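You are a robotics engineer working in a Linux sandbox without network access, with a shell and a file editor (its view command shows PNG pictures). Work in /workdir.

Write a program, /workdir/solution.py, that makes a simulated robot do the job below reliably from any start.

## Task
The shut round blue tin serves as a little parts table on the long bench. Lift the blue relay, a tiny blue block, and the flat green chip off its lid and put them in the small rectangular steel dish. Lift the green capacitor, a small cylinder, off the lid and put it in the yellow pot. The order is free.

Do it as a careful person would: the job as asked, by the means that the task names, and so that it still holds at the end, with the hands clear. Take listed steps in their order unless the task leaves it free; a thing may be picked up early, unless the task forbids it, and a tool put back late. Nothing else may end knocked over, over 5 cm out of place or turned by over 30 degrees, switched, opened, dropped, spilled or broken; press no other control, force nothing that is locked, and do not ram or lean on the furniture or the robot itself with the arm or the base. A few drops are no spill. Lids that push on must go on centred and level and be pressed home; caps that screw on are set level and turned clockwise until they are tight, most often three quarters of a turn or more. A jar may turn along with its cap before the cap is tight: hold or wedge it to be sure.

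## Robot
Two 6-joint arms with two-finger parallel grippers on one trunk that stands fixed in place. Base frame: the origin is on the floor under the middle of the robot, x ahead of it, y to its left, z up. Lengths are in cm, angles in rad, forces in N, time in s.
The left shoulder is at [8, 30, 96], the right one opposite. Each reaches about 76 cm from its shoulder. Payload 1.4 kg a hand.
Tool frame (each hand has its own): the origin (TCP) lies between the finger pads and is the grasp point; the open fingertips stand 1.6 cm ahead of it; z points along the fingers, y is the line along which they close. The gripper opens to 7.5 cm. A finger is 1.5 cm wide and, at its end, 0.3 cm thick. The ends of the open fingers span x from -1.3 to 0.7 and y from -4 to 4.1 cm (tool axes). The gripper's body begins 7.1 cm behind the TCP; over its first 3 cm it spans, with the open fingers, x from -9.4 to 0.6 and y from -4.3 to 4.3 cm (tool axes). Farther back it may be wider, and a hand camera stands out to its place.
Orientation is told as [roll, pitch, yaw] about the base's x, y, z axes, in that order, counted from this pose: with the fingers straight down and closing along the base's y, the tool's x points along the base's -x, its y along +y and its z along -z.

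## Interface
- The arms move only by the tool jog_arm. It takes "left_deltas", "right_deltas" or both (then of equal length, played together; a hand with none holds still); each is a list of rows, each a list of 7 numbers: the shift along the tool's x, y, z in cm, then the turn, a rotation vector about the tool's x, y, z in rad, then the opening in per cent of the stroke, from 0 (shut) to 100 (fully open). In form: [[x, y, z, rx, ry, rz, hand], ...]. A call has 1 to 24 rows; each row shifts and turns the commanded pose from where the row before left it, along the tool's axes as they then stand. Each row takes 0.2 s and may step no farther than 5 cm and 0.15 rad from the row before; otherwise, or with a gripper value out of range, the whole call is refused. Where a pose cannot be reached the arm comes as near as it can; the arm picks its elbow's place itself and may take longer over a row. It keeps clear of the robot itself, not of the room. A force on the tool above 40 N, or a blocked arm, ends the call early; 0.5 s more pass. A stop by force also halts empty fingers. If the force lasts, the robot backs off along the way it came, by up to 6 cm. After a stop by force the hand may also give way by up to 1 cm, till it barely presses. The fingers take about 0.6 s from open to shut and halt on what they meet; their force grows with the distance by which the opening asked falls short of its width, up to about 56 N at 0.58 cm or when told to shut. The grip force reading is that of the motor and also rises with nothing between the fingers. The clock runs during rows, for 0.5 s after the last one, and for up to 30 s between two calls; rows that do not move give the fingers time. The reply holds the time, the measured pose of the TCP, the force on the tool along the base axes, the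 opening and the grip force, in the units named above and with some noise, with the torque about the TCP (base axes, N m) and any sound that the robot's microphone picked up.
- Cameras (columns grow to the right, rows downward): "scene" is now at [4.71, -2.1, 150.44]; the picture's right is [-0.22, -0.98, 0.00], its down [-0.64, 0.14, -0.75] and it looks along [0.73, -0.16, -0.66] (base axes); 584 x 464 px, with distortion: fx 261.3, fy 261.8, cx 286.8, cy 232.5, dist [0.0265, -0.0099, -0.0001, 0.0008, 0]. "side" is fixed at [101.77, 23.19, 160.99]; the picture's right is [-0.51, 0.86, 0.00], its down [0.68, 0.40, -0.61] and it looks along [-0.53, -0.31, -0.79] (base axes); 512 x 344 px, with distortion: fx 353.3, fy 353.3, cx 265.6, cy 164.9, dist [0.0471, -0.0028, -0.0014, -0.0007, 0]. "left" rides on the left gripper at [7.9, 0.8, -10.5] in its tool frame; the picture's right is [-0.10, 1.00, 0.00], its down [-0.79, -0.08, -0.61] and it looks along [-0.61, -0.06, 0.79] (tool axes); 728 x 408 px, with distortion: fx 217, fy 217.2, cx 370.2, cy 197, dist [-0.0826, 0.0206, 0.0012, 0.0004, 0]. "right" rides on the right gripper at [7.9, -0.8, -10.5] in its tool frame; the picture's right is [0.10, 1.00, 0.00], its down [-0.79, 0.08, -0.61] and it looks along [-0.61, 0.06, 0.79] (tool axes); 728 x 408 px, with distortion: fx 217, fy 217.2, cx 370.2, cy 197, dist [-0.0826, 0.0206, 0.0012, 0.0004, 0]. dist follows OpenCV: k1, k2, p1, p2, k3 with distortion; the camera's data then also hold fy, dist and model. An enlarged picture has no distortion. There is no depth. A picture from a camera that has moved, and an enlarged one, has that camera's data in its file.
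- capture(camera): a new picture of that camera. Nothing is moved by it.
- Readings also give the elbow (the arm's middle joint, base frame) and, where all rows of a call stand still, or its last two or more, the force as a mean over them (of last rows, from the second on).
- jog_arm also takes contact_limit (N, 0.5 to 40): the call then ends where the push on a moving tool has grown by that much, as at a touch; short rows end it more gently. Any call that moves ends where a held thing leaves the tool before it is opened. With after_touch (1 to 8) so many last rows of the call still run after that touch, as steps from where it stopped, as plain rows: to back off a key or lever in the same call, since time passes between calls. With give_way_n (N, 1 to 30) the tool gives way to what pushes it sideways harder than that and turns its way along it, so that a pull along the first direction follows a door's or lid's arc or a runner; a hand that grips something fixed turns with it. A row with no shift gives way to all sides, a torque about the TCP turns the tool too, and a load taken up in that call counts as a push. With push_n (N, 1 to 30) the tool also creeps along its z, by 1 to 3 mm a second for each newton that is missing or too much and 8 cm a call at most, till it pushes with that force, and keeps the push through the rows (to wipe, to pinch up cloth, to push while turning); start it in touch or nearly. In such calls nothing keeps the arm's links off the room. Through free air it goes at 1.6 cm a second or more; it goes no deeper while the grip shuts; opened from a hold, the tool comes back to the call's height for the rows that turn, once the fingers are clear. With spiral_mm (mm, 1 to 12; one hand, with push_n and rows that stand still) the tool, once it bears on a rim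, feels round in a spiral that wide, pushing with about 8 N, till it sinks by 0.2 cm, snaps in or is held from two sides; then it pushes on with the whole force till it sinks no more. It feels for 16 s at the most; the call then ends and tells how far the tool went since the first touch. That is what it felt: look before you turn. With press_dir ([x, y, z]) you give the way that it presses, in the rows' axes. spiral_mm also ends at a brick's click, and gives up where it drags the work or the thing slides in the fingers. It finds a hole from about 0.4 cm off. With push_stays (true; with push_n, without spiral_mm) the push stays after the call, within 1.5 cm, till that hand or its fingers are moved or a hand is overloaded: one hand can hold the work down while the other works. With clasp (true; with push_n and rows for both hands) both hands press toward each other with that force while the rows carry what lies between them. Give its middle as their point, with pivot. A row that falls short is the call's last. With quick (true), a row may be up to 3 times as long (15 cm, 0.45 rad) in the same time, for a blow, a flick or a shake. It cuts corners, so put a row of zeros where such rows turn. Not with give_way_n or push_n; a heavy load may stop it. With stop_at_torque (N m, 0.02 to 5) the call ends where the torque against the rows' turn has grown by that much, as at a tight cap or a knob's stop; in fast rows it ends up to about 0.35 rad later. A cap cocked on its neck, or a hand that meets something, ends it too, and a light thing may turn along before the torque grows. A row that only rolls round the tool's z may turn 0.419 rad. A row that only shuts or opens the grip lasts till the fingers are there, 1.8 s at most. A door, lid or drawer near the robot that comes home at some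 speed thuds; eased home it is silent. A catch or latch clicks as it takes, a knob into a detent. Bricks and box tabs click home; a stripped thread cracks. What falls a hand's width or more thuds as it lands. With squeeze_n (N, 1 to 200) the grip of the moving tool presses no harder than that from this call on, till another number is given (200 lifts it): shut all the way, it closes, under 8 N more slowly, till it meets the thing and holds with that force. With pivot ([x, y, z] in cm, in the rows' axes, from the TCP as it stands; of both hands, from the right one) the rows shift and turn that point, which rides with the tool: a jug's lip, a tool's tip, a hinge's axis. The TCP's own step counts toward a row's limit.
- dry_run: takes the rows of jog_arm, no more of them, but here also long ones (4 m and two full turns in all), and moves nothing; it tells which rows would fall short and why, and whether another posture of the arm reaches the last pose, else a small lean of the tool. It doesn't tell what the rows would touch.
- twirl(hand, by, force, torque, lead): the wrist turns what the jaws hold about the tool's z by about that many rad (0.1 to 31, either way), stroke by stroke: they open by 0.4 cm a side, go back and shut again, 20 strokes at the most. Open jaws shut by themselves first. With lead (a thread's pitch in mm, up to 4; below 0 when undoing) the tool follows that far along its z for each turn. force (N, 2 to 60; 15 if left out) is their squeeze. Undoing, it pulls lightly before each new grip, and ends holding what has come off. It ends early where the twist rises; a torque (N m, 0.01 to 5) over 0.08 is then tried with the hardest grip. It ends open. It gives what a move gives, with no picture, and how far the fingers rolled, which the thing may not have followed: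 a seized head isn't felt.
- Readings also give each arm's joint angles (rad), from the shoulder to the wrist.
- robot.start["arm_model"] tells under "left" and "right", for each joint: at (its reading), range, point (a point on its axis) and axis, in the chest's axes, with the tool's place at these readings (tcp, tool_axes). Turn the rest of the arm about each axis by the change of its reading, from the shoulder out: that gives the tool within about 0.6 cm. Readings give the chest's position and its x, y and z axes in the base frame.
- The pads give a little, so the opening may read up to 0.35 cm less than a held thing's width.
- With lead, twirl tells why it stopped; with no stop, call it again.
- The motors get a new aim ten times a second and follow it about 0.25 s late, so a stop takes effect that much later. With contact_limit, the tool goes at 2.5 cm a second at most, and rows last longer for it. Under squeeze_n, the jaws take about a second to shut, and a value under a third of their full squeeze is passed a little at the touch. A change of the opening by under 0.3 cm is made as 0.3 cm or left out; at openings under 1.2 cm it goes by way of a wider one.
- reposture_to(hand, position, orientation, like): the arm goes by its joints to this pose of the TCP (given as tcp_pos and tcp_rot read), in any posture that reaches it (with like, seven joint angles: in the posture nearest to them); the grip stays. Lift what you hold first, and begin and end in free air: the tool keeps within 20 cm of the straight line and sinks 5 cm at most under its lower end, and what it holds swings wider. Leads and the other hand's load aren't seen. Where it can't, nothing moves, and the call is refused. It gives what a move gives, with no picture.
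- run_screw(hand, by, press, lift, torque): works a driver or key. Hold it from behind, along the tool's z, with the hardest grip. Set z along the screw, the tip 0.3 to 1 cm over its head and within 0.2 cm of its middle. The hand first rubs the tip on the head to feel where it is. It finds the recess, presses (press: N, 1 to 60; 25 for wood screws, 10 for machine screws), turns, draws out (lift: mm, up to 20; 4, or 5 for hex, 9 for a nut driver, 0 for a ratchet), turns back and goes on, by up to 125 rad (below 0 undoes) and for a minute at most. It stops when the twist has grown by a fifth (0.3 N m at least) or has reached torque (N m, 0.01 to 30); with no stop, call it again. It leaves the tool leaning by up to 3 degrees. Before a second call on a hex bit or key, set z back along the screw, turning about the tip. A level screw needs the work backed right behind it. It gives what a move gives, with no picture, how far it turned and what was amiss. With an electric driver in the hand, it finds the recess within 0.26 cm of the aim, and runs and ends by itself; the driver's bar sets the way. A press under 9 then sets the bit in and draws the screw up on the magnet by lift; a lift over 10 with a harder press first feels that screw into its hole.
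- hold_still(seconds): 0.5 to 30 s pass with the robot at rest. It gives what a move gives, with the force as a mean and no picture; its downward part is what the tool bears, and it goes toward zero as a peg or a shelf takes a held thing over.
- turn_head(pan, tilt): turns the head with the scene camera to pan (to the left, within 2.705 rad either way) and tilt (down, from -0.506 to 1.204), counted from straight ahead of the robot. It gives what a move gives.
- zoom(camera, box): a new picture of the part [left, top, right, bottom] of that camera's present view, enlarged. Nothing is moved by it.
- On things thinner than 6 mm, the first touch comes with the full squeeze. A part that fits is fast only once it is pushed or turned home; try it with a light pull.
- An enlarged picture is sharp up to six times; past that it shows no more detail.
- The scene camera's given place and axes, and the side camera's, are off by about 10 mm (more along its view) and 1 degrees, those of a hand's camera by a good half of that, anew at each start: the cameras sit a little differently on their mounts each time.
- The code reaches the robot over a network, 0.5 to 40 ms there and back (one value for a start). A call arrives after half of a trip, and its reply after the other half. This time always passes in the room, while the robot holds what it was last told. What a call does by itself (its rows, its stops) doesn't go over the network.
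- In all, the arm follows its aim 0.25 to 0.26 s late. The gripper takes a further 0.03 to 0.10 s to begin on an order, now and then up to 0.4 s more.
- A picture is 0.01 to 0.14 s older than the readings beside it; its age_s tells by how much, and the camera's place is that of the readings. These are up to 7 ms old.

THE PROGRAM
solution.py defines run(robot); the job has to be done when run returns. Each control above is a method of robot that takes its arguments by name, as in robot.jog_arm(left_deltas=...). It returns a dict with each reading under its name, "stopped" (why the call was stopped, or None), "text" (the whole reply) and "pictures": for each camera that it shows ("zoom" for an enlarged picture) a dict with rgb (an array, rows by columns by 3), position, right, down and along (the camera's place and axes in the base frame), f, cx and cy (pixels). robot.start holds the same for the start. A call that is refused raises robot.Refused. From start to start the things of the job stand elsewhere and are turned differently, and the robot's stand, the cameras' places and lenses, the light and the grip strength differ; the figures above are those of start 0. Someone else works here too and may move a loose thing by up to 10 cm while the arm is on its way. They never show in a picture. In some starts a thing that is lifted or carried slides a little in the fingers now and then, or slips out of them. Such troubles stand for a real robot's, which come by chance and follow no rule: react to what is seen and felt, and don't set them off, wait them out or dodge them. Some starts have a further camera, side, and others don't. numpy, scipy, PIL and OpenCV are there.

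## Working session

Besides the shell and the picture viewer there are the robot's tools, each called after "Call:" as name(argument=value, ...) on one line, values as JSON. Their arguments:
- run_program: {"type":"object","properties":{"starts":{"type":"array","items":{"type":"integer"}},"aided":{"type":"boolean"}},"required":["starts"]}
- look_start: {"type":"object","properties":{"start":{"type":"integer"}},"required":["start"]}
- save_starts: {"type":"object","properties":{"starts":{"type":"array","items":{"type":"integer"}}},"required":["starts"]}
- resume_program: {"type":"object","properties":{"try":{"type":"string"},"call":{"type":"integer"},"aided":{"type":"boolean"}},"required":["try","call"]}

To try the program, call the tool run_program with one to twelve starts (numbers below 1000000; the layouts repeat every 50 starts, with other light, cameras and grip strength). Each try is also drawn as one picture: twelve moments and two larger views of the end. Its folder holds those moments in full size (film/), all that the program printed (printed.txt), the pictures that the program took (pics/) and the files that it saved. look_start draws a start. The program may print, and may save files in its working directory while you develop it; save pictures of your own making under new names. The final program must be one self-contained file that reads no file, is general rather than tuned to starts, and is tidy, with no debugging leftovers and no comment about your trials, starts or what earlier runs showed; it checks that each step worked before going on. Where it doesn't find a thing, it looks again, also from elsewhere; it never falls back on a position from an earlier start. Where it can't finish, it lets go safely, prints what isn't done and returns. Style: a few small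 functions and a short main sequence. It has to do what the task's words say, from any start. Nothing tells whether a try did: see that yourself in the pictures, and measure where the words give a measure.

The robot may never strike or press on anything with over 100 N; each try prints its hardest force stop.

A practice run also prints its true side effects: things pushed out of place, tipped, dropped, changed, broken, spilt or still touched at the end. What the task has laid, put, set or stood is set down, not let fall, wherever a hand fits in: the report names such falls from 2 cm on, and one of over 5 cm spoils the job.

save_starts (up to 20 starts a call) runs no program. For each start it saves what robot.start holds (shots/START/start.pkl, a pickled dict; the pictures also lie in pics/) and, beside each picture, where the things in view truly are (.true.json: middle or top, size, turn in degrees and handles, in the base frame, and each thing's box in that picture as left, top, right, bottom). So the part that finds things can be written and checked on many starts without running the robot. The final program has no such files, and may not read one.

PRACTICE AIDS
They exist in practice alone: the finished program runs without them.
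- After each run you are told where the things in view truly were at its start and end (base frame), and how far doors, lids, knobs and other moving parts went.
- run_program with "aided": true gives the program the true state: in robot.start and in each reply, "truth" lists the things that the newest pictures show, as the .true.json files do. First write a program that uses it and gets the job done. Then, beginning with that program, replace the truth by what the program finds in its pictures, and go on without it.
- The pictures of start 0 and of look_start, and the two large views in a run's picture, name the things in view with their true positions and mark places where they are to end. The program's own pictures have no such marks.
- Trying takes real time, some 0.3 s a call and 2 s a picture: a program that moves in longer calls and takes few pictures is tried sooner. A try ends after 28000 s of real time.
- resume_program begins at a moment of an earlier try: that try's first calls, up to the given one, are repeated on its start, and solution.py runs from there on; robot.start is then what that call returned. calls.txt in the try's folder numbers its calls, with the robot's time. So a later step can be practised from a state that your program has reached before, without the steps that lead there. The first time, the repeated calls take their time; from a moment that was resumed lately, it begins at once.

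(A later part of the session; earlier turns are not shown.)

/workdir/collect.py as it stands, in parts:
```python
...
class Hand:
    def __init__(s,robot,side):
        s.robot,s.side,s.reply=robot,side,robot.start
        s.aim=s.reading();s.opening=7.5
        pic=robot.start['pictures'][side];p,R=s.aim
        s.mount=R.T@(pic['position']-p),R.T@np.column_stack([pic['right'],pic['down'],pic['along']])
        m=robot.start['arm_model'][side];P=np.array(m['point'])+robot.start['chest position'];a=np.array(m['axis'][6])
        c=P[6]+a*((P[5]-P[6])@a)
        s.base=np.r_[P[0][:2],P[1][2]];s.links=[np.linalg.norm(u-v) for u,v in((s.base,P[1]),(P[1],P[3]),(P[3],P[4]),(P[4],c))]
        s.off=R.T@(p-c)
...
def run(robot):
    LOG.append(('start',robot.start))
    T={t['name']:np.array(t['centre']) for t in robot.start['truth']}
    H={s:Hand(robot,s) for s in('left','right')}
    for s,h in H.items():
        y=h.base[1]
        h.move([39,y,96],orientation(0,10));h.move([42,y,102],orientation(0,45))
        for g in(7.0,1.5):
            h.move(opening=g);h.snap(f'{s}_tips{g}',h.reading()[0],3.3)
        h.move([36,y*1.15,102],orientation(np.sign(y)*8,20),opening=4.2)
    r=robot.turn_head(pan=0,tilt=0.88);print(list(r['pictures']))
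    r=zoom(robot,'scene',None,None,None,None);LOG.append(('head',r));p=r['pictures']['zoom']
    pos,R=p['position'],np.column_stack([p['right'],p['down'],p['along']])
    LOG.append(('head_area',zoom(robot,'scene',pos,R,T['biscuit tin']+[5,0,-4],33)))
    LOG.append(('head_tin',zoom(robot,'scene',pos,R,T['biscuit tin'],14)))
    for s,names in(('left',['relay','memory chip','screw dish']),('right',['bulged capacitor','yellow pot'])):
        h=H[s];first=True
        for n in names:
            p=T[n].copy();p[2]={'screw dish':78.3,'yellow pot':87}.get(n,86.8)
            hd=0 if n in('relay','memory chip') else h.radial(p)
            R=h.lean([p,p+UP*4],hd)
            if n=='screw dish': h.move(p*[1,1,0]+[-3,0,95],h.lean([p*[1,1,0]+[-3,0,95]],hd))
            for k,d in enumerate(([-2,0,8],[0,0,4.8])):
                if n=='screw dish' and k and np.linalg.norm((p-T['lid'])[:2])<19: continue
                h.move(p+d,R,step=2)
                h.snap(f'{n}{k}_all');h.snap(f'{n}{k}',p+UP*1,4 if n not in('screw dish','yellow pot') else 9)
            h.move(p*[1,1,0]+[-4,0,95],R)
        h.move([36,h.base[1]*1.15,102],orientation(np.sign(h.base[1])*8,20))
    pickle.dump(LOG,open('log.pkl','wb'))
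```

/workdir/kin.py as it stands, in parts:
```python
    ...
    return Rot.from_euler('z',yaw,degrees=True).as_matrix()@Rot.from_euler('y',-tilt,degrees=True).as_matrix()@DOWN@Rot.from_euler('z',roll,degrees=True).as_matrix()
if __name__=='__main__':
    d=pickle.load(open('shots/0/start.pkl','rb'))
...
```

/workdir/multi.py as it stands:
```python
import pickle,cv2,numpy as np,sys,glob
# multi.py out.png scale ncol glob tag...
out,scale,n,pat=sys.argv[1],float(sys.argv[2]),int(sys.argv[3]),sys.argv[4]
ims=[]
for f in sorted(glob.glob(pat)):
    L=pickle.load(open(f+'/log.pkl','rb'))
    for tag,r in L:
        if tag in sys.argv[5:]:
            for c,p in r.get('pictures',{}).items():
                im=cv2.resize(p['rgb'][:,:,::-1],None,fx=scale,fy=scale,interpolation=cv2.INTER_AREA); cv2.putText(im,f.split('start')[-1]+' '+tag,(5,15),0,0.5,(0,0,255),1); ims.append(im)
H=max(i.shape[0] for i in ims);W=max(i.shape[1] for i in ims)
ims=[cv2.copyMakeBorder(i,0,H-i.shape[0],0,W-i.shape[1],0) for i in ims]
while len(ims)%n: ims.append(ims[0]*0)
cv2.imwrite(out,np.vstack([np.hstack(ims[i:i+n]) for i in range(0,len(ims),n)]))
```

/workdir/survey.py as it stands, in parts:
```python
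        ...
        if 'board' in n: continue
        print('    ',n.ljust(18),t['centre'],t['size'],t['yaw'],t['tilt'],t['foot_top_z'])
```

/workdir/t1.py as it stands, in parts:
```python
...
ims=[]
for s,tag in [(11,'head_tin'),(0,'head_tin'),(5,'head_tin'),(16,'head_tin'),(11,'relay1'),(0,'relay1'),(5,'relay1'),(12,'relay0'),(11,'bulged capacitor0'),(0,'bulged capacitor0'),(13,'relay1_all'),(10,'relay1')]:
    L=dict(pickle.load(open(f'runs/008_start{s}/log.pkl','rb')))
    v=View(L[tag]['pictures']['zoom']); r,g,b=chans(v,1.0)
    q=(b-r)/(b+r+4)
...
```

View /workdir/v/a.png

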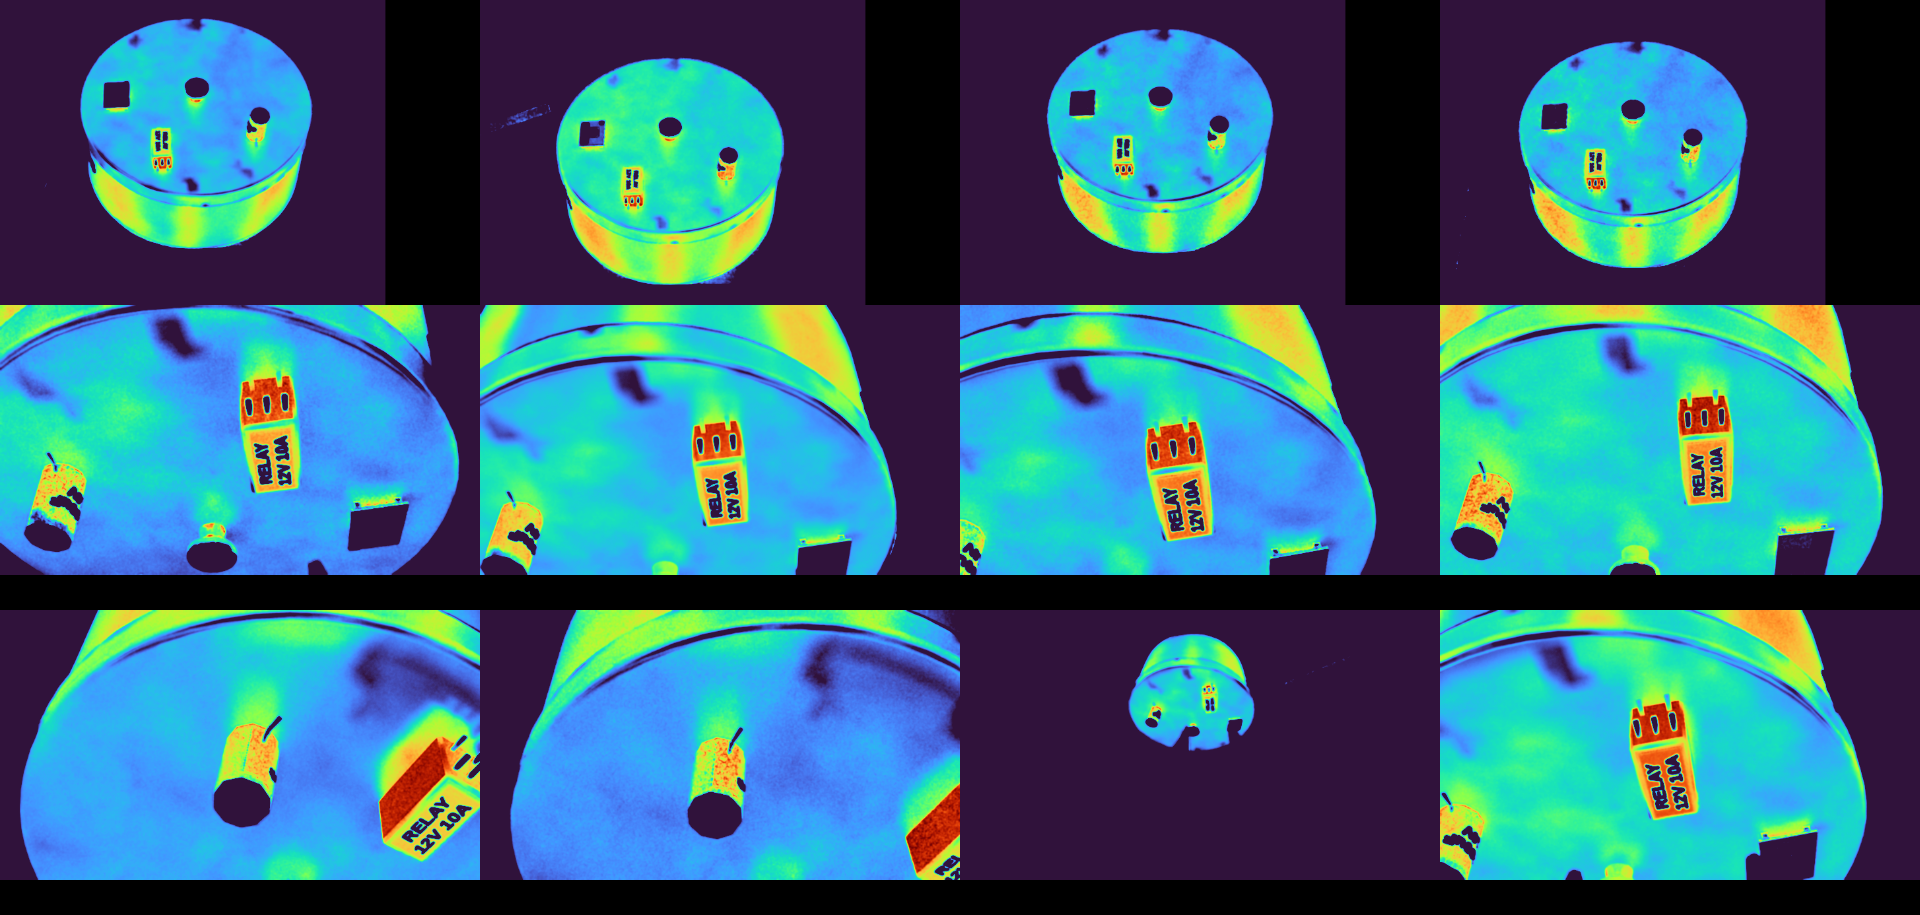

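```bash
mkdir -p /workdir/src; cd /workdir; cat > src/a_see.py <<'EOF'
"""Moves the relay and the chip from the tin's lid to the dish, and the capacitor to the pot.

The head camera makes a map of the bench. A hand finds its own place in that map from the tin's
outline, and homes in on its target with its own camera. Lengths are in cm, angles in rad.
"""
from collections import namedtuple
from itertools import product

import cv2
import numpy as np
from numpy.linalg import norm
from scipy.spatial.transform import Rotation

UP = np.array([0.0, 0.0, 1.0])
FLAT = np.array([1.0, 1.0, 0.0])
DOWN = np.diag([-1.0, 1.0, -1.0])       # tool axes with the fingers straight down
TIP = np.array([0.6, 0.0, 1.6])         # between the fingertips' leading corners, in tool axes


class Trouble(Exception):
    """A step did not work."""


def unit(v):
    return v / norm(v, axis=-1, keepdims=True)


def turn(vector):
    return Rotation.from_rotvec(vector).as_matrix()


def block(length, width, low, high):
    return np.array(list(product((-length / 2, length / 2), (-width / 2, width / 2), (low, high))))


def drum(*profile):
    angles = np.linspace(0, 2 * np.pi, 60, endpoint=False)
    return np.array([(r * np.cos(a), r * np.sin(a), z) for r, z in profile for a in angles])


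# ---------------------------------------------------------------- the things

# One way in which a thing can rest: its size, and the points that span its coloured outline.
Form = namedtuple("Form", "size points round wall", defaults=(False, 0))
CAN = drum((0.74, 0), (0.74, 2.55), (0.6, 2.7))
FORMS = {
    "tin": [Form((20.2, 20.2, 8.8), drum((9.8, 0), (10.1, 7.1), (10.1, 8.4), (5, 8.8)), True)],
    "dish": [Form((10, 8, 1.8), block(10, 8, 1.75, 1.8), wall=0.3)],
    "pot": [Form((7.6, 7.6, 10), drum((3.5, 0), (3.75, 10)), True, 0.35)],
    "chip": [Form((2.8, 2.2, 0.9), block(2.8, 2.2, 0.5, 0.65))],
    "relay": [Form(size, block(*size[:2], 0, size[2]))
              for size in ((2.6, 1.6, 2.0), (2.6, 2.0, 1.6), (2.0, 1.6, 2.6))],
    "capacitor": [Form((1.5, 1.5, 2.8), CAN, True),
                  Form((2.7, 1.5, 1.5), CAN[:, ::-1] + (-1.35, 0, 0.74))],
}
KNOB = Form((2.4, 2.4, 10.5), None, True)
GOALS = {"chip": "dish", "relay": "dish", "capacitor": "pot"}


class Thing(namedtuple("Thing", "form foot yaw")):
    """A form that stands at a place in the map."""

    def placed(self, points):
        return self.foot + points @ turn(UP * self.yaw).T

    def beside(self, points):
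        """How far points lie outside the footprint; below zero inside it."""
        corner = self.form.size[0] / 2 * self.form.round
        local = (points - self.foot) @ turn(UP * self.yaw)
        over = abs(local[..., :2]) - np.array(self.form.size[:2]) / 2 + corner
        return norm(np.maximum(over, 0), axis=-1) + np.minimum(over.max(-1), 0) - corner

    def distance(self, points):
        side, wall = self.beside(points), self.form.wall
        if wall:
            side = abs(side + wall / 2) - wall / 2
        return np.maximum(side, points[..., 2] - self.foot[2] - self.form.size[2])


def ground(scene, points):
    """The points, brought down onto the domed lid or the bench."""
    inside = -scene["tin"].beside(points)
    height = scene["tin"].foot[2] + np.where(inside > 0, 8.45 + 0.07 * inside, 0)
    return points * FLAT + height[..., None] * UP


# ---------------------------------------------------------------- seeing

class View:
    """An undistorted picture, with its camera's place in the map."""

    def __init__(self, picture):
        self.rgb = cv2.GaussianBlur(picture["rgb"].astype(np.float32), (0, 0), 0.8)
        self.eye = np.array(picture["position"], float)
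        self.axes = np.column_stack([picture["right"], picture["down"], picture["along"]])
        self.f, self.middle = picture["f"], np.array([picture["cx"], picture["cy"]])
        self.hidden = np.zeros(self.rgb.shape[:2], np.uint8)

    def project(self, points):
        local = (points - self.eye) @ self.axes
        pixels = self.middle + self.f * local[..., :2] / np.maximum(local[..., 2:], 0.5)
        return pixels.astype(np.float32)

    def ray(self, pixel):
        return self.axes @ np.append((pixel - self.middle) / self.f, 1)

    def sample(self, image, grid):
        return cv2.remap(image, self.project(grid), None, cv2.INTER_LINEAR, borderValue=np.nan)

    def cover(self, mask, points):
        return cv2.fillConvexPoly(mask, cv2.convexHull(self.project(points)).astype(np.int32), 1)

    def outline(self, points, count=100):
        """Evenly spaced points on the silhouette of a convex body, and their outward normals."""
        ring = points[cv2.convexHull(self.project(points), returnPoints=False)[:, 0]]
        edges = np.roll(ring, -1, axis=0) - ring
        ends = np.append(0, np.cumsum(norm(edges, axis=1)))
        where = np.interp((np.arange(count) + 0.5) / count * ends[-1], ends, np.arange(len(ends)))
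        k = where.astype(int)
        spots = ring[k] + edges[k] * (where - k)[:, None]
        return spots, unit(np.cross(edges[k], spots - self.eye))


def blobs(mask):
    found = cv2.findContours(mask.astype(np.uint8), cv2.RETR_EXTERNAL, cv2.CHAIN_APPROX_NONE)[0]
    return sorted(found, key=cv2.contourArea, reverse=True)


def filled(mask, contours):
    image = np.zeros(mask.shape, np.float32)
    for contour in contours:
        cv2.drawContours(image, [contour], -1, 1, cv2.FILLED)
    return image


def likeness(view, name, near):
    """An image that steps down, by about one or more, at the named thing's edge."""
    r, g, b = view.rgb.transpose(2, 0, 1)
    depth = (b - r) / (b + r + 8)
    blue = (b - np.maximum(r, g) > 22) & (depth > 0.27)
    print_size = np.ones((2 * int(0.22 * view.f / norm(near - view.eye)) + 3,) * 2)
    if name == "tin":
        image = filled(blue, blobs(blue))
    elif name == "pot":
        image = ((np.minimum(r, g) - b > 40) & (b < 0.45 * g)).astype(np.float32)
    elif name == "dish":
        image = 2.5 * np.log(view.rgb.min(2) + 10)
    elif name == "relay":
        image = np.maximum(depth * (b > 1.3 * g) * (b > 35) - 0.38, 0) / 0.11
    else:
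        green = (g > 1.15 * b) & (g > 1.3 * r) & (g > 18)
        gold = (r > 1.3 * b) & (g > 1.15 * b) & (b > 0.3 * g) & (name == "capacitor")
        green = cv2.morphologyEx((green | gold).astype(np.uint8), cv2.MORPH_CLOSE, np.ones((3, 3)))
        image = filled(green, map(cv2.convexHull, blobs(green))) * ~blue
    image = cv2.morphologyEx(image, cv2.MORPH_CLOSE, print_size)
    return np.where(view.hidden, np.nan, cv2.GaussianBlur(image, (0, 0), 0.7)).astype(np.float32)


def edge_offsets(view, image, spots, normals, reach, grain):
    """How far along its normal each spot lies from an edge; which have one; which are in sight."""
    offsets = grain * np.arange(-reach - 1, reach + 1.1, 0.5)
    profile = view.sample(image, spots[:, None] + offsets[:, None] * normals[:, None])
    step, offsets = profile[:, :-4] - profile[:, 4:], offsets[2:-2]
    in_sight = np.isfinite(step[:, 2 * reach])
    step = np.nan_to_num(step).clip(0)
    best = np.argmax(np.tanh(2 * step) * np.exp(-(offsets / reach / grain) ** 2 / 2), axis=1)
    peak = step ** 2 * (abs(offsets - offsets[best, None]) < 2.1 * grain)
    return peak @ offsets / (peak.sum(1) + 1e-9), in_sight & (peak.max(1) > 0.2), in_sight


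def fit(view, image, points, pivot, spread, reach):
    """Shifts and turns a body about a pivot, within about `spread`, onto the image's edges.

    Gives the shift, the turn and the share of its outline that the edges bear out.
    """
    grain = max(0.06, 1.2 * norm(points.mean(0) - view.eye) / view.f)
    stiffness, change = np.diag((3 * grain / np.array(spread)) ** 2), np.zeros(6)
    for width in np.ceil(np.geomspace(max(reach / grain, 3), 3, 7)).astype(int):
        centre = pivot + change[:3]
        spots, normals = view.outline(centre + (points - pivot) @ turn(change[3:]).T)
        miss, found, in_sight = edge_offsets(view, image, spots, normals, width, grain)
        slopes, update = np.hstack([normals, np.cross(spots - centre, normals)]), np.zeros(6)
        for _ in range(3):
            weighted = slopes.T * found / (1 + ((miss - slopes @ update) / grain / width * 3) ** 2)
            update = np.linalg.solve(weighted @ slopes + stiffness,
                                     weighted @ miss - stiffness @ change)
        change += update
    agree = found * np.exp(-((miss - slopes @ update) / grain) ** 2 / 2)
    score = agree.sum() / max(in_sight.sum(), 0.4 * len(spots))
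    return change[:3], change[3:], score - 0.01 * norm(change / spread) ** 2


def find_tin(view):
    """The tin, anywhere in the picture, or None."""
    form, tries = FORMS["tin"][0], [(0.6, None)]
    image = likeness(view, "tin", view.eye + 80 * view.axes[:, 2])
    for blob in blobs(image > 0.5)[:3]:
        left, top, width, height = cv2.boundingRect(blob)
        ray = view.ray(np.array([left + width / 2, top + height / 2]))
        foot = view.eye + ray * view.f * form.size[0] / width - UP * form.size[2] / 2
        shift, _, score = fit(view, image, foot + form.points, foot, [8] * 3 + [0.005] * 3, 3)
        tries.append((score, Thing(form, foot + shift, 0.0)))
    return max(tries, key=lambda t: t[0])[1]


def likely_spots(view, image, scene, size):
    """The places on the lid and the bench where a blob of about this size stands out."""
    pitch = size[1] / 5
    steps = np.arange(-40, 40, pitch)
    grid = ground(scene, scene["tin"].foot + np.dstack(np.meshgrid(steps, steps, [0]))[..., :3])
    raised = grid + UP * size[2] / 2
    seen = view.sample(image, raised)
    valid = np.isfinite(seen).astype(np.float32)
    inner, outer = (cv2.GaussianBlur(np.nan_to_num(seen), (0, 0), s)
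                    / (cv2.GaussianBlur(valid, (0, 0), s) + 1e-3) for s in (2, 6))
    peak = (inner - outer) * valid
    if size[0] < 4:
        tin = view.cover(np.zeros_like(image), scene["tin"].placed(scene["tin"].form.points))
        behind = (view.sample(tin, raised) > 0) & (scene["tin"].beside(grid) > 0)
        peak[behind & (norm(grid - view.eye, axis=-1) > norm(scene["tin"].foot - view.eye))] = 0
    tops = (peak == cv2.dilate(peak, np.ones((5, 5)))) & (peak > 0.12)
    return grid[tops][np.argsort(-peak[tops])[:6]]


def find(view, scene, name):
    """The named thing, wherever it rests in the picture, and how well it fits."""
    image, size = likeness(view, name, scene["tin"].foot), FORMS[name][0].size
    tries = [(0, None)]
    for foot, form in product(likely_spots(view, image, scene, size), FORMS[name]):
        for yaw in [0] if form.round else np.arange(0, 3, np.pi / 6):
            spread = [size[1], size[1], 0.6, 0.04, 0.04, 0.001 if form.round else 0.5]
            points = Thing(form, foot, yaw).placed(form.points)
            shift, twist, score = fit(view, image, points, foot, spread, 0.45 * size[1])
            tries.append((score, Thing(form, foot + shift, yaw + twist[2])))
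    return max(tries, key=lambda t: t[0])
EOF
cat > t2.py <<'EOF'
import sys,pickle,time,glob
exec(open('src/a_see.py').read())
np.set_printoptions(precision=2,suppress=True,linewidth=170)
TN={'tin':'biscuit tin','dish':'screw dish','pot':'yellow pot','chip':'memory chip','relay':'relay','capacitor':'bulged capacitor'}
def draw(v,things):
    im=np.ascontiguousarray(v.rgb[:,:,::-1].astype(np.uint8))
    for k,(s,t) in things.items():
        if t is None: continue
        h=cv2.convexHull(v.project(t.placed(t.form.points)))
        cv2.polylines(im,[(h*16).astype(np.int32)],True,(0,0,255) if s>0.6 else (0,255,255),1,cv2.LINE_AA,4)
        cv2.putText(im,f'{k[:3]} {s:.2f}',tuple(int(x) for x in np.clip(h[:,0].max(0),15,[650,400])),0,0.45,(255,255,255),1)
    return im
def sheet(ims,n,out,k=1):
    H=max(i.shape[0] for i in ims);W=max(i.shape[1] for i in ims)
    ims=[cv2.copyMakeBorder(i,0,H-i.shape[0],0,W-i.shape[1],0) for i in ims]
    while len(ims)%n: ims.append(ims[0]*0)
    cv2.imwrite(out,cv2.resize(np.vstack([np.hstack(ims[i:i+n]) for i in range(0,len(ims),n)]),None,fx=k,fy=k,interpolation=cv2.INTER_AREA))
if __name__=='__main__':
  ims=[]
  for s in (0,4,5,8,9,10,11,12,13,16):
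    L=dict(pickle.load(open(f'runs/008_start{s}/log.pkl','rb')))
    T={t['name']:t for t in L['start']['truth']}
    t0=time.time()
    v0=View(L['head']['pictures']['zoom']);tin0=find_tin(v0)
    v=View(L['head_area']['pictures']['zoom']);tin=find_tin(v);scene={'tin':tin}
    e=tin.foot-np.r_[T['biscuit tin']['centre'][:2],78]
    print(s,'tin err',e,tin0.foot-tin.foot)
    for tag,names in(('head_area',['dish','pot']),('head_tin',list(GOALS))):
        v=View(L[tag]['pictures']['zoom']);res={}
        for n in names:
            sc,t=res[n]=find(v,scene,n);tr=T[TN[n]]
            if t is None: print('   ',n,None);continue
            print('   ',n.ljust(10),'%.2f'%sc,t.form.size,t.foot-e-np.r_[tr['centre'][:2],tr['foot_top_z'][0]],'%.1f'%((np.degrees(t.yaw)-tr['yaw']+90)%180-90))
        if s in(0,8,16): ims.append(draw(v,res))
    print('  time',time.time()-t0)
  sheet(ims,3,'v/a.png')
EOF
python t2.py
```

```text
0 tin err [-1.21  0.24 -0.62] [-1.16  0.02  1.78]
    dish       0.97 (10, 8, 1.8) [-0.41 -0.22 -0.18] -0.6
    pot        0.90 (7.6, 7.6, 10) [ 0.03  0.25 -0.19] -77.0
    chip       0.83 (2.8, 2.2, 0.9) [ 0.08 -0.03 -0.25] 1.7
    relay      0.72 (2.0, 1.6, 2.6) [-0.03 -0.08  0.13] -0.7
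    capacitor  0.54 (1.5, 1.5, 2.8) [ 0.35 -0.13 -0.23] 0.0
  time 0.7262990474700928
4 tin err [ 0.25  1.74 -1.2 ] [-0.66  0.04  1.03]
    dish       0.97 (10, 8, 1.8) [-0.26  0.19  0.21] -0.0
    pot        0.94 (7.6, 7.6, 10) [-0.32  0.53 -0.05] -73.0
    chip       0.91 (2.8, 2.2, 0.9) [ 0.02 -0.12 -0.1 ] 0.9
    relay      0.87 (2.0, 1.6, 2.6) [-0.12 -0.17  0.14] 4.6
    capacitor  0.67 (1.5, 1.5, 2.8) [ 0.22 -0.26 -0.23] 0.0
  time 0.7700304985046387
5 tin err [ 1.43 -0.64  0.45] [    7.57 -1077.62 -1446.16]
    dish       0.97 (10, 8, 1.8) [-0.29 -0.15  0.12] 0.5
    pot        0.90 (7.6, 7.6, 10) [0.08 0.02 0.15] 30.0
    chip       0.85 (2.8, 2.2, 0.9) [-0.1   0.   -0.13] 0.9
    relay      0.84 (2.0, 1.6, 2.6) [-0.29  0.01  0.11] 2.1
    capacitor  0.64 (1.5, 1.5, 2.8) [ 0.2  -0.1  -0.29] -0.0
  time 0.8006784915924072
8 tin err [-1.1  -0.36  0.8 ] [-0.25  0.04  0.43]
    dish       0.98 (10, 8, 1.8) [-0.55 -0.07  0.15] 0.6
    pot        0.87 (7.6, 7.6, 10) [0.33 0.15 0.31] -41.0
    chip       0.91 (2.8, 2.2, 0.9) [-0.17  0.1  -0.01] 1.3
    relay      0.82 (2.0, 1.6, 2.6) [-0.18  0.04  0.11] 3.9
    capacitor  0.73 (1.5, 1.5, 2.8) [ 0.38 -0.1  -0.16] 0.0
  time 0.8345391750335693
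9 tin err [1.15 1.39 0.53] [-0.14  0.09  0.33]
    dish       0.96 (10, 8, 1.8) [-0.41 -0.02  0.24] 1.3
    pot        0.90 (7.6, 7.6, 10) [ 0.27 -0.04 -0.05] -1.0
    chip       0.90 (2.8, 2.2, 0.9) [-0.22 -0.05  0.07] 1.5
    relay      0.82 (2.6, 1.6, 2.0) [ 0.   -0.15  0.02] 3.7
    capacitor  0.77 (1.5, 1.5, 2.8) [ 0.14 -0.2  -0.18] -0.0
  time 0.8574943542480469
10 tin err [ 0.24 -1.   -0.  ] [-0.39  0.1   0.85]
    dish       0.98 (10, 8, 1.8) [0.3  0.03 0.16] -1.2
    pot        0.87 (7.6, 7.6, 10) [-0.38 -0.29  0.13] -59.0
    chip       0.90 (2.8, 2.2, 0.9) [-0.01  0.02  0.04] -0.5
    relay      0.78 (2.0, 1.6, 2.6) [-0.17  0.2   0.13] 3.5
    capacitor  0.73 (2.7, 1.5, 1.5) [-9.32 -2.57 -8.67] 88.1
  time 0.8421897888183594
11 tin err [ 0.62 -0.02  2.58] [-0.59  0.08  0.92]
    dish       0.99 (10, 8, 1.8) [-0.26 -0.13  0.11] 0.8
    pot        0.85 (7.6, 7.6, 10) [ 0.39 -0.08 -0.02] -21.0
    chip       0.90 (2.8, 2.2, 0.9) [-0.21  0.02 -0.05] 1.4
    relay      0.82 (2.0, 1.6, 2.6) [-0.35 -0.01  0.11] 0.2
    capacitor  0.71 (1.5, 1.5, 2.8) [ 0.16 -0.05 -0.24] -0.0
  time 0.8561739921569824
12 tin err [ 1.88 -0.1  -0.38] [-0.65  0.06  1.2 ]
    dish       0.99 (10, 8, 1.8) [-0.38 -0.28  0.  ] 0.5
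    pot        0.89 (7.6, 7.6, 10) [0.18 0.19 0.15] 44.0
    chip       0.89 (2.8, 2.2, 0.9) [-0.1   0.03 -0.11] 1.3
    relay      0.75 (2.6, 1.6, 2.0) [0.11 0.02 0.06] 2.0
    capacitor  0.57 (1.5, 1.5, 2.8) [ 0.24 -0.2  -0.2 ] -0.0
  time 0.838923454284668
13 tin err [-0.21  0.92  2.12] [-0.65  0.03  0.96]
    dish       0.98 (10, 8, 1.8) [-0.12 -0.06  0.04] -0.3
    pot        0.92 (7.6, 7.6, 10) [ 0.17  0.16 -0.2 ] 68.0
    chip       0.87 (2.8, 2.2, 0.9) [-0.03 -0.07 -0.12] 1.5
    relay      0.74 (2.0, 1.6, 2.6) [-0.18 -0.09  0.07] 2.5
    capacitor  0.64 (1.5, 1.5, 2.8) [ 0.18 -0.21 -0.26] 0.0
  time 0.8319995403289795
16 tin err [ 0.13 -0.03  0.1 ] [-0.28  0.05  0.57]
    dish       0.64 (10, 8, 1.8) [-0.92 -0.17  0.32] -0.1
    pot        0.90 (7.6, 7.6, 10) [ 0.21 -0.16  0.12] 27.0
    chip       0.90 (2.8, 2.2, 0.9) [-0.14  0.04  0.  ] 1.0
    relay      0.87 (2.6, 1.6, 2.0) [ 0.12 -0.03  0.08] 1.5
    capacitor  0.75 (1.5, 1.5, 2.8) [ 0.33 -0.1  -0.19] -0.0
  time 0.9027390480041504
```

```bash
cd /workdir; cat > t3.py <<'EOF'
exec(open('t2.py').read().split("if __name__")[0])
def readpose(rep,side):
    R=Rotation.from_euler('xyz',rep[side+'_tcp_rot']).as_matrix()@DOWN
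    return rep[side+'_tcp_pos']+R@TIP,R
def apexes(v):
    grey=v.rgb.mean(2); dark=grey<0.45*np.percentile(grey,75)
    out=[]
    for b in blobs(dark):
        b=b[:,0]
        if b[:,1].max()==dark.shape[0]-1 and cv2.contourArea(b)>2000:
            top=b[b[:,1]<=b[:,1].min()+2]; out.append(np.array([top[:,0].mean(),top[:,1].min()-0.5]))
    return sorted(out,key=lambda p:p[0])
if __name__=='__main__':
  for s in (0,4,5,8,9,10,11,12,13,16):
    L=dict(pickle.load(open(f'runs/008_start{s}/log.pkl','rb')))
    for side in('left','right'):
        res=[]
        for g in('7.0','1.5'):
            e=L[f'{side}_tips{g}'];v=View(e['pictures']['zoom']);a=apexes(v)
            p,R=e['read']
            if len(a)!=2: res.append(None);continue
            r=[v.ray(x) for x in a]
            res.append((r,e['gap'],v,p,R))
        def tipof(x,k):
            r,gap,v,p,R=x; y=R[:,1]
            # mid = eye + d0*r0 + y*h = eye + d1*r1 - y*h
            d=np.linalg.lstsq(np.c_[-r[0],r[1]],y*(gap+k),rcond=None)[0]
            return R.T@(v.eye+(d[0]*r[0]+d[1]*r[1])/2-p)
        print(s,side,[None if x is None else (x[1],tipof(x,0.3),tipof(x,0.36)) for x in res], (L[side+'_tips1.5']['read'][1].T@(res[1][2].eye-res[1][3])))
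  print(L['left_tips1.5']['pictures']['zoom']['right'],L['left_tips1.5']['pictures']['zoom']['position'])
EOF
python t3.py | sed 's/array//g; s/np.float64//g'
```

```text
0 left [(7.0, ([-0.93, -0.15,  0.49]), ([-1.  , -0.15,  0.59])), (1.46, ([-0.84, -0.15,  0.36]), ([-1.12, -0.18,  0.78]))] [  7.45   0.73 -12.11]
0 right [(7.0, ([ 0.54, -0.31, -1.18]), ([ 0.48, -0.31, -1.09])), (1.48, ([ 0.54, -0.36, -1.2 ]), ([ 0.32, -0.35, -0.84]))] [  7.23  -0.87 -12.05]
4 left [(6.99, ([ 0.86, -2.53,  2.69]), ([ 0.81, -2.55,  2.81])), (1.45, ([ 0.93, -0.54, -0.56]), ([ 0.71, -0.58, -0.17]))] [  7.3    0.71 -12.05]
4 right [(6.99, ([-0.58,  0.27,  0.63]), ([-0.64,  0.28,  0.74])), (1.54, ([-0.55,  0.26,  0.59]), ([-0.81,  0.29,  1.  ]))] [  7.29  -0.71 -12.08]Traceback (most recent call last):
  File "/workdir/t3.py", line 29, in <module>
    print(s,side,[None if x is None else (x[1],tipof(x,0.3),tipof(x,0.36)) for x in res], (L[side+'_tips1.5']['read'][1].T@(res[1][2].eye-res[1][3])))
                                                                                                                            ~~~~~~^^^
TypeError: 'NoneType' object is not subscriptable
```

```bash
cd /workdir; sed -i "s/, (L\[side+'_tips1.5'\]\['read'\]\[1\].T@(res\[1\]\[2\].eye-res\[1\]\[3\])))/)/; s/,tipof(x,0.36))/)/" t3.py; python t3.py | sed 's/array//g; s/np.float64//g'; python multi.py v/c.png 0.4 5 'runs/008*' left_tips1.5 right_tips1.5
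```

```text
0 left [(7.0, ([-0.93, -0.15,  0.49])), (1.46, ([-0.84, -0.15,  0.36]))]
0 right [(7.0, ([ 0.54, -0.31, -1.18])), (1.48, ([ 0.54, -0.36, -1.2 ]))]
4 left [(6.99, ([ 0.86, -2.53,  2.69])), (1.45, ([ 0.93, -0.54, -0.56]))]
4 right [(6.99, ([-0.58,  0.27,  0.63])), (1.54, ([-0.55,  0.26,  0.59]))]
5 left [(6.99, ([ 1.87, -1.62, -1.25])), None]
5 right [(6.99, ([ 0.23, -0.22, -0.05])), (1.48, ([ 0.28, -0.22, -0.14]))]
8 left [(6.99, ([ 0.85, -2.1 ,  1.98])), (1.44, ([ 0.3 , -0.18, -0.43]))]
8 right [(6.99, ([-0.32,  0.14,  0.41])), (1.52, ([-0.28,  0.16,  0.35]))]
9 left [(7.0, ([ 0.81, -1.89,  2.14])), (1.54, ([ 0.21,  0.26, -0.26]))]
9 right [(7.0, ([-0.  , -0.21,  0.55])), (1.54, ([ 0.06, -0.25,  0.43]))]
10 left [(6.99, ([ 0.97, -2.28,  1.6 ])), (1.46, ([ 0.69, -0.37, -1.01]))]
10 right [(6.99, ([ 0.2 ,  0.24, -0.07])), (1.54, ([ 0.26,  0.24, -0.16]))]
11 left [(7.01, ([ 0.48, -0.33, -0.45])), (1.49, ([ 0.65, -0.31, -0.72]))]
11 right [(7.01, ([ 0.58, -0.55, -1.66])), (1.5, ([ 0.79, -0.54, -1.96]))]
12 left [(7.0, ([ 1.01, -1.61,  1.15])), (1.52, ([-0.52,  0.22,  0.28]))]
12 right [(7.0, ([-0.01,  0.19, -1.01])), (1.55, ([ 0.15,  0.21, -1.23]))]
13 left [(6.98, ([ 0.47, -1.83,  3.12])), (1.55, ([0.16, 0.63, 0.13]))]
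13 right [(6.98, ([1.43, 2.25, 0.73])), (1.51, ([  6.67,  -0.64, -10.69]))]
16 left [(7.0, ([ 0.45, -2.45,  3.34])), None]
16 right [(7.0, ([ 0.05, -0.11, -0.58])), (1.5, ([ 0.14, -0.09, -0.72]))]
[0.07 1.   0.07] [ 28.25  30.73 105.32]
```

View /workdir/v/c.png

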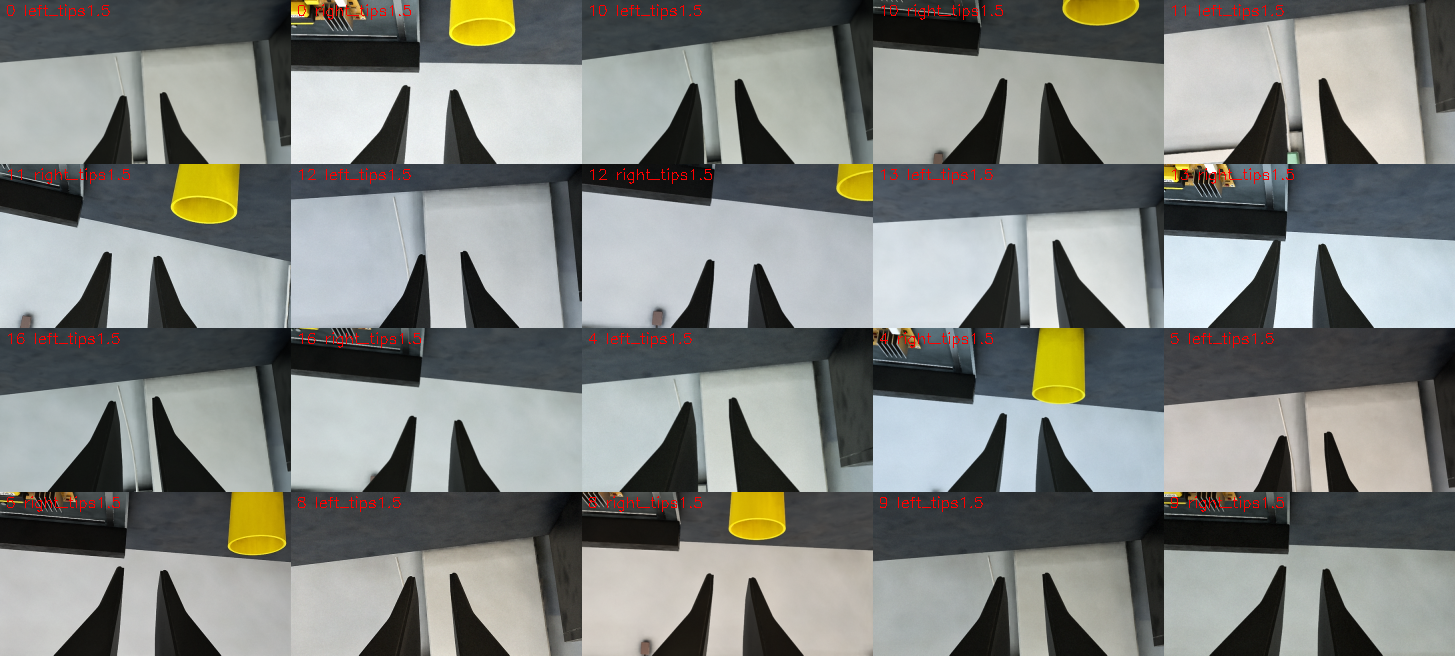

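```bash
cd /workdir; cat > t4.py <<'EOF'
exec(open('t3.py').read().split("if __name__")[0])
def finger(gap,sign):
    pts=[]
    for z,back,thick in((1.6,-0.6,0.3),(-0.7,-2.8,0.6),(-5.5,-9.4,2.4)):
        pts+=[(x-0.6,sign*(gap/2+y),z-1.6) for x in(0.6,back) for y in(0,thick)]
    return np.array(pts)
def tipoff(L,side):
    best=None
    for g in('7.0','1.5'):
        e=L[f'{side}_tips{g}'];v=View(e['pictures']['zoom']);a=apexes(v);p,R=e['read']
        if len(a)!=2: continue
        r=[v.ray(x) for x in a]
        d,res=np.linalg.lstsq(np.c_[-r[0],r[1]],R[:,1]*(e['gap']+0.3),rcond=None)[:2]
        o=R.T@(v.eye+(d[0]*r[0]+d[1]*r[1])/2-p)
        if np.sqrt(res[0])<0.2 and norm(o)<3: return o
def handviews(s,tags=None):
    LL=pickle.load(open(f'runs/008_start{s}/log.pkl','rb'));L=dict(LL)
    T={t['name']:t for t in L['start']['truth']}
    tin=Thing(FORMS['tin'][0],np.r_[T['biscuit tin']['centre'][:2],78],0.)
    off={sd:tipoff(L,sd) for sd in('left','right')}
    st={sd:[np.zeros(3),np.eye(3)] for sd in off}
    for tag,e in LL:
        for t in e.get('truth',[]): T[t['name']]=t
        if 'read' not in e or 'tips' in tag or off[e['side']] is None: continue
        sd=e['side'];p,R=e['read'];v=View(e['pictures']['zoom']);eye,axes=v.eye-R@off[sd]-p,v.axes
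        def place():
            d,Q=st[sd];v.eye=p+d+Q@eye;v.axes=Q@axes
        place()
        for sg in(-1,1): v.cover(v.hidden,p+st[sd][0]+finger(e['gap'],sg)@(st[sd][1]@R).T)
        v.hidden=cv2.dilate(v.hidden,np.ones((7,7)))
        info=None
        if tag.endswith('_all'):
            t,w,sc=fit(v,likeness(v,'tin',tin.foot),tin.placed(tin.form.points),p+st[sd][0],[1.5,1.5,1.5,.06,.06,.001],4)
            if sc>0.4: st[sd]=[st[sd][0]-turn(w).T@t,turn(w).T@st[sd][1]]
            place();info=(sc,st[sd][0].copy(),np.degrees(Rotation.from_matrix(st[sd][1]).as_rotvec()))
        yield tag,v,{'tin':tin},dict(T),info
if __name__=='__main__':
  ims=[]
  for s in map(int,sys.argv[1:]):
    for tag,v,scene,T,info in handviews(s):
        res={}
        if info: print(s,tag.ljust(24),'level %.2f'%info[0],info[1],info[2]);res['tin']=(info[0],scene['tin'])
        for n in TN:
            if TN[n] in tag:
                sc,t=res[n]=find(v,scene,n);tr=T[TN[n]]
                if t is None: print('     ',n,None);continue
                c=np.array(tr['centre'])-scene['tin'].foot;f=t.foot-scene['tin'].foot
                print('     ',n.ljust(10),'%.2f'%sc,t.form.size,'dr %.2f dang %.1f dz %.2f'%(norm(f[:2])-norm(c[:2]),np.degrees(np.angle(complex(*f[:2])/complex(*c[:2]))),(t.foot-ground(scene,t.foot))[2]),'yaw %.1f'%((np.degrees(t.yaw)-tr['yaw']+90)%180-90))
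        if '1' in tag: ims.append(draw(v,res))
  sheet(ims[:12],3,'v/a.png',0.9)
EOF
python t4.py 11 0 10; python -c "
import pickle
L=dict(pickle.load(open('/workdir/runs/008_start0/log.pkl','rb')));p=L['relay1']['pictures']['zoom'];print({k:(v.tolist() if hasattr(v,'tolist') else v) for k,v in p.items() if k!='rgb'})"
```

```text
{'position': [37.32, 4.75, 101.02], 'right': [0.0873, 0.9957, 0.0312], 'down': [0.5266, -0.0728, 0.8469], 'along': [0.8455, -0.0576, -0.5308], 'f': 819.7, 'cx': 371.6, 'cy': 464.7, 'age_s': 0.046}Traceback (most recent call last):
  File "/workdir/t4.py", line 1, in <module>
    exec(open('t3.py').read().split("if __name__")[0])
    ~~~~^^^^^^^^^^^^^^^^^^^^^^^^^^^^^^^^^^^^^^^^^^^^^^
  File "<string>", line 1
    exec(open('t2.py').read().split("
                                    ^
SyntaxError: unterminated string literal (detected at line 1)
```

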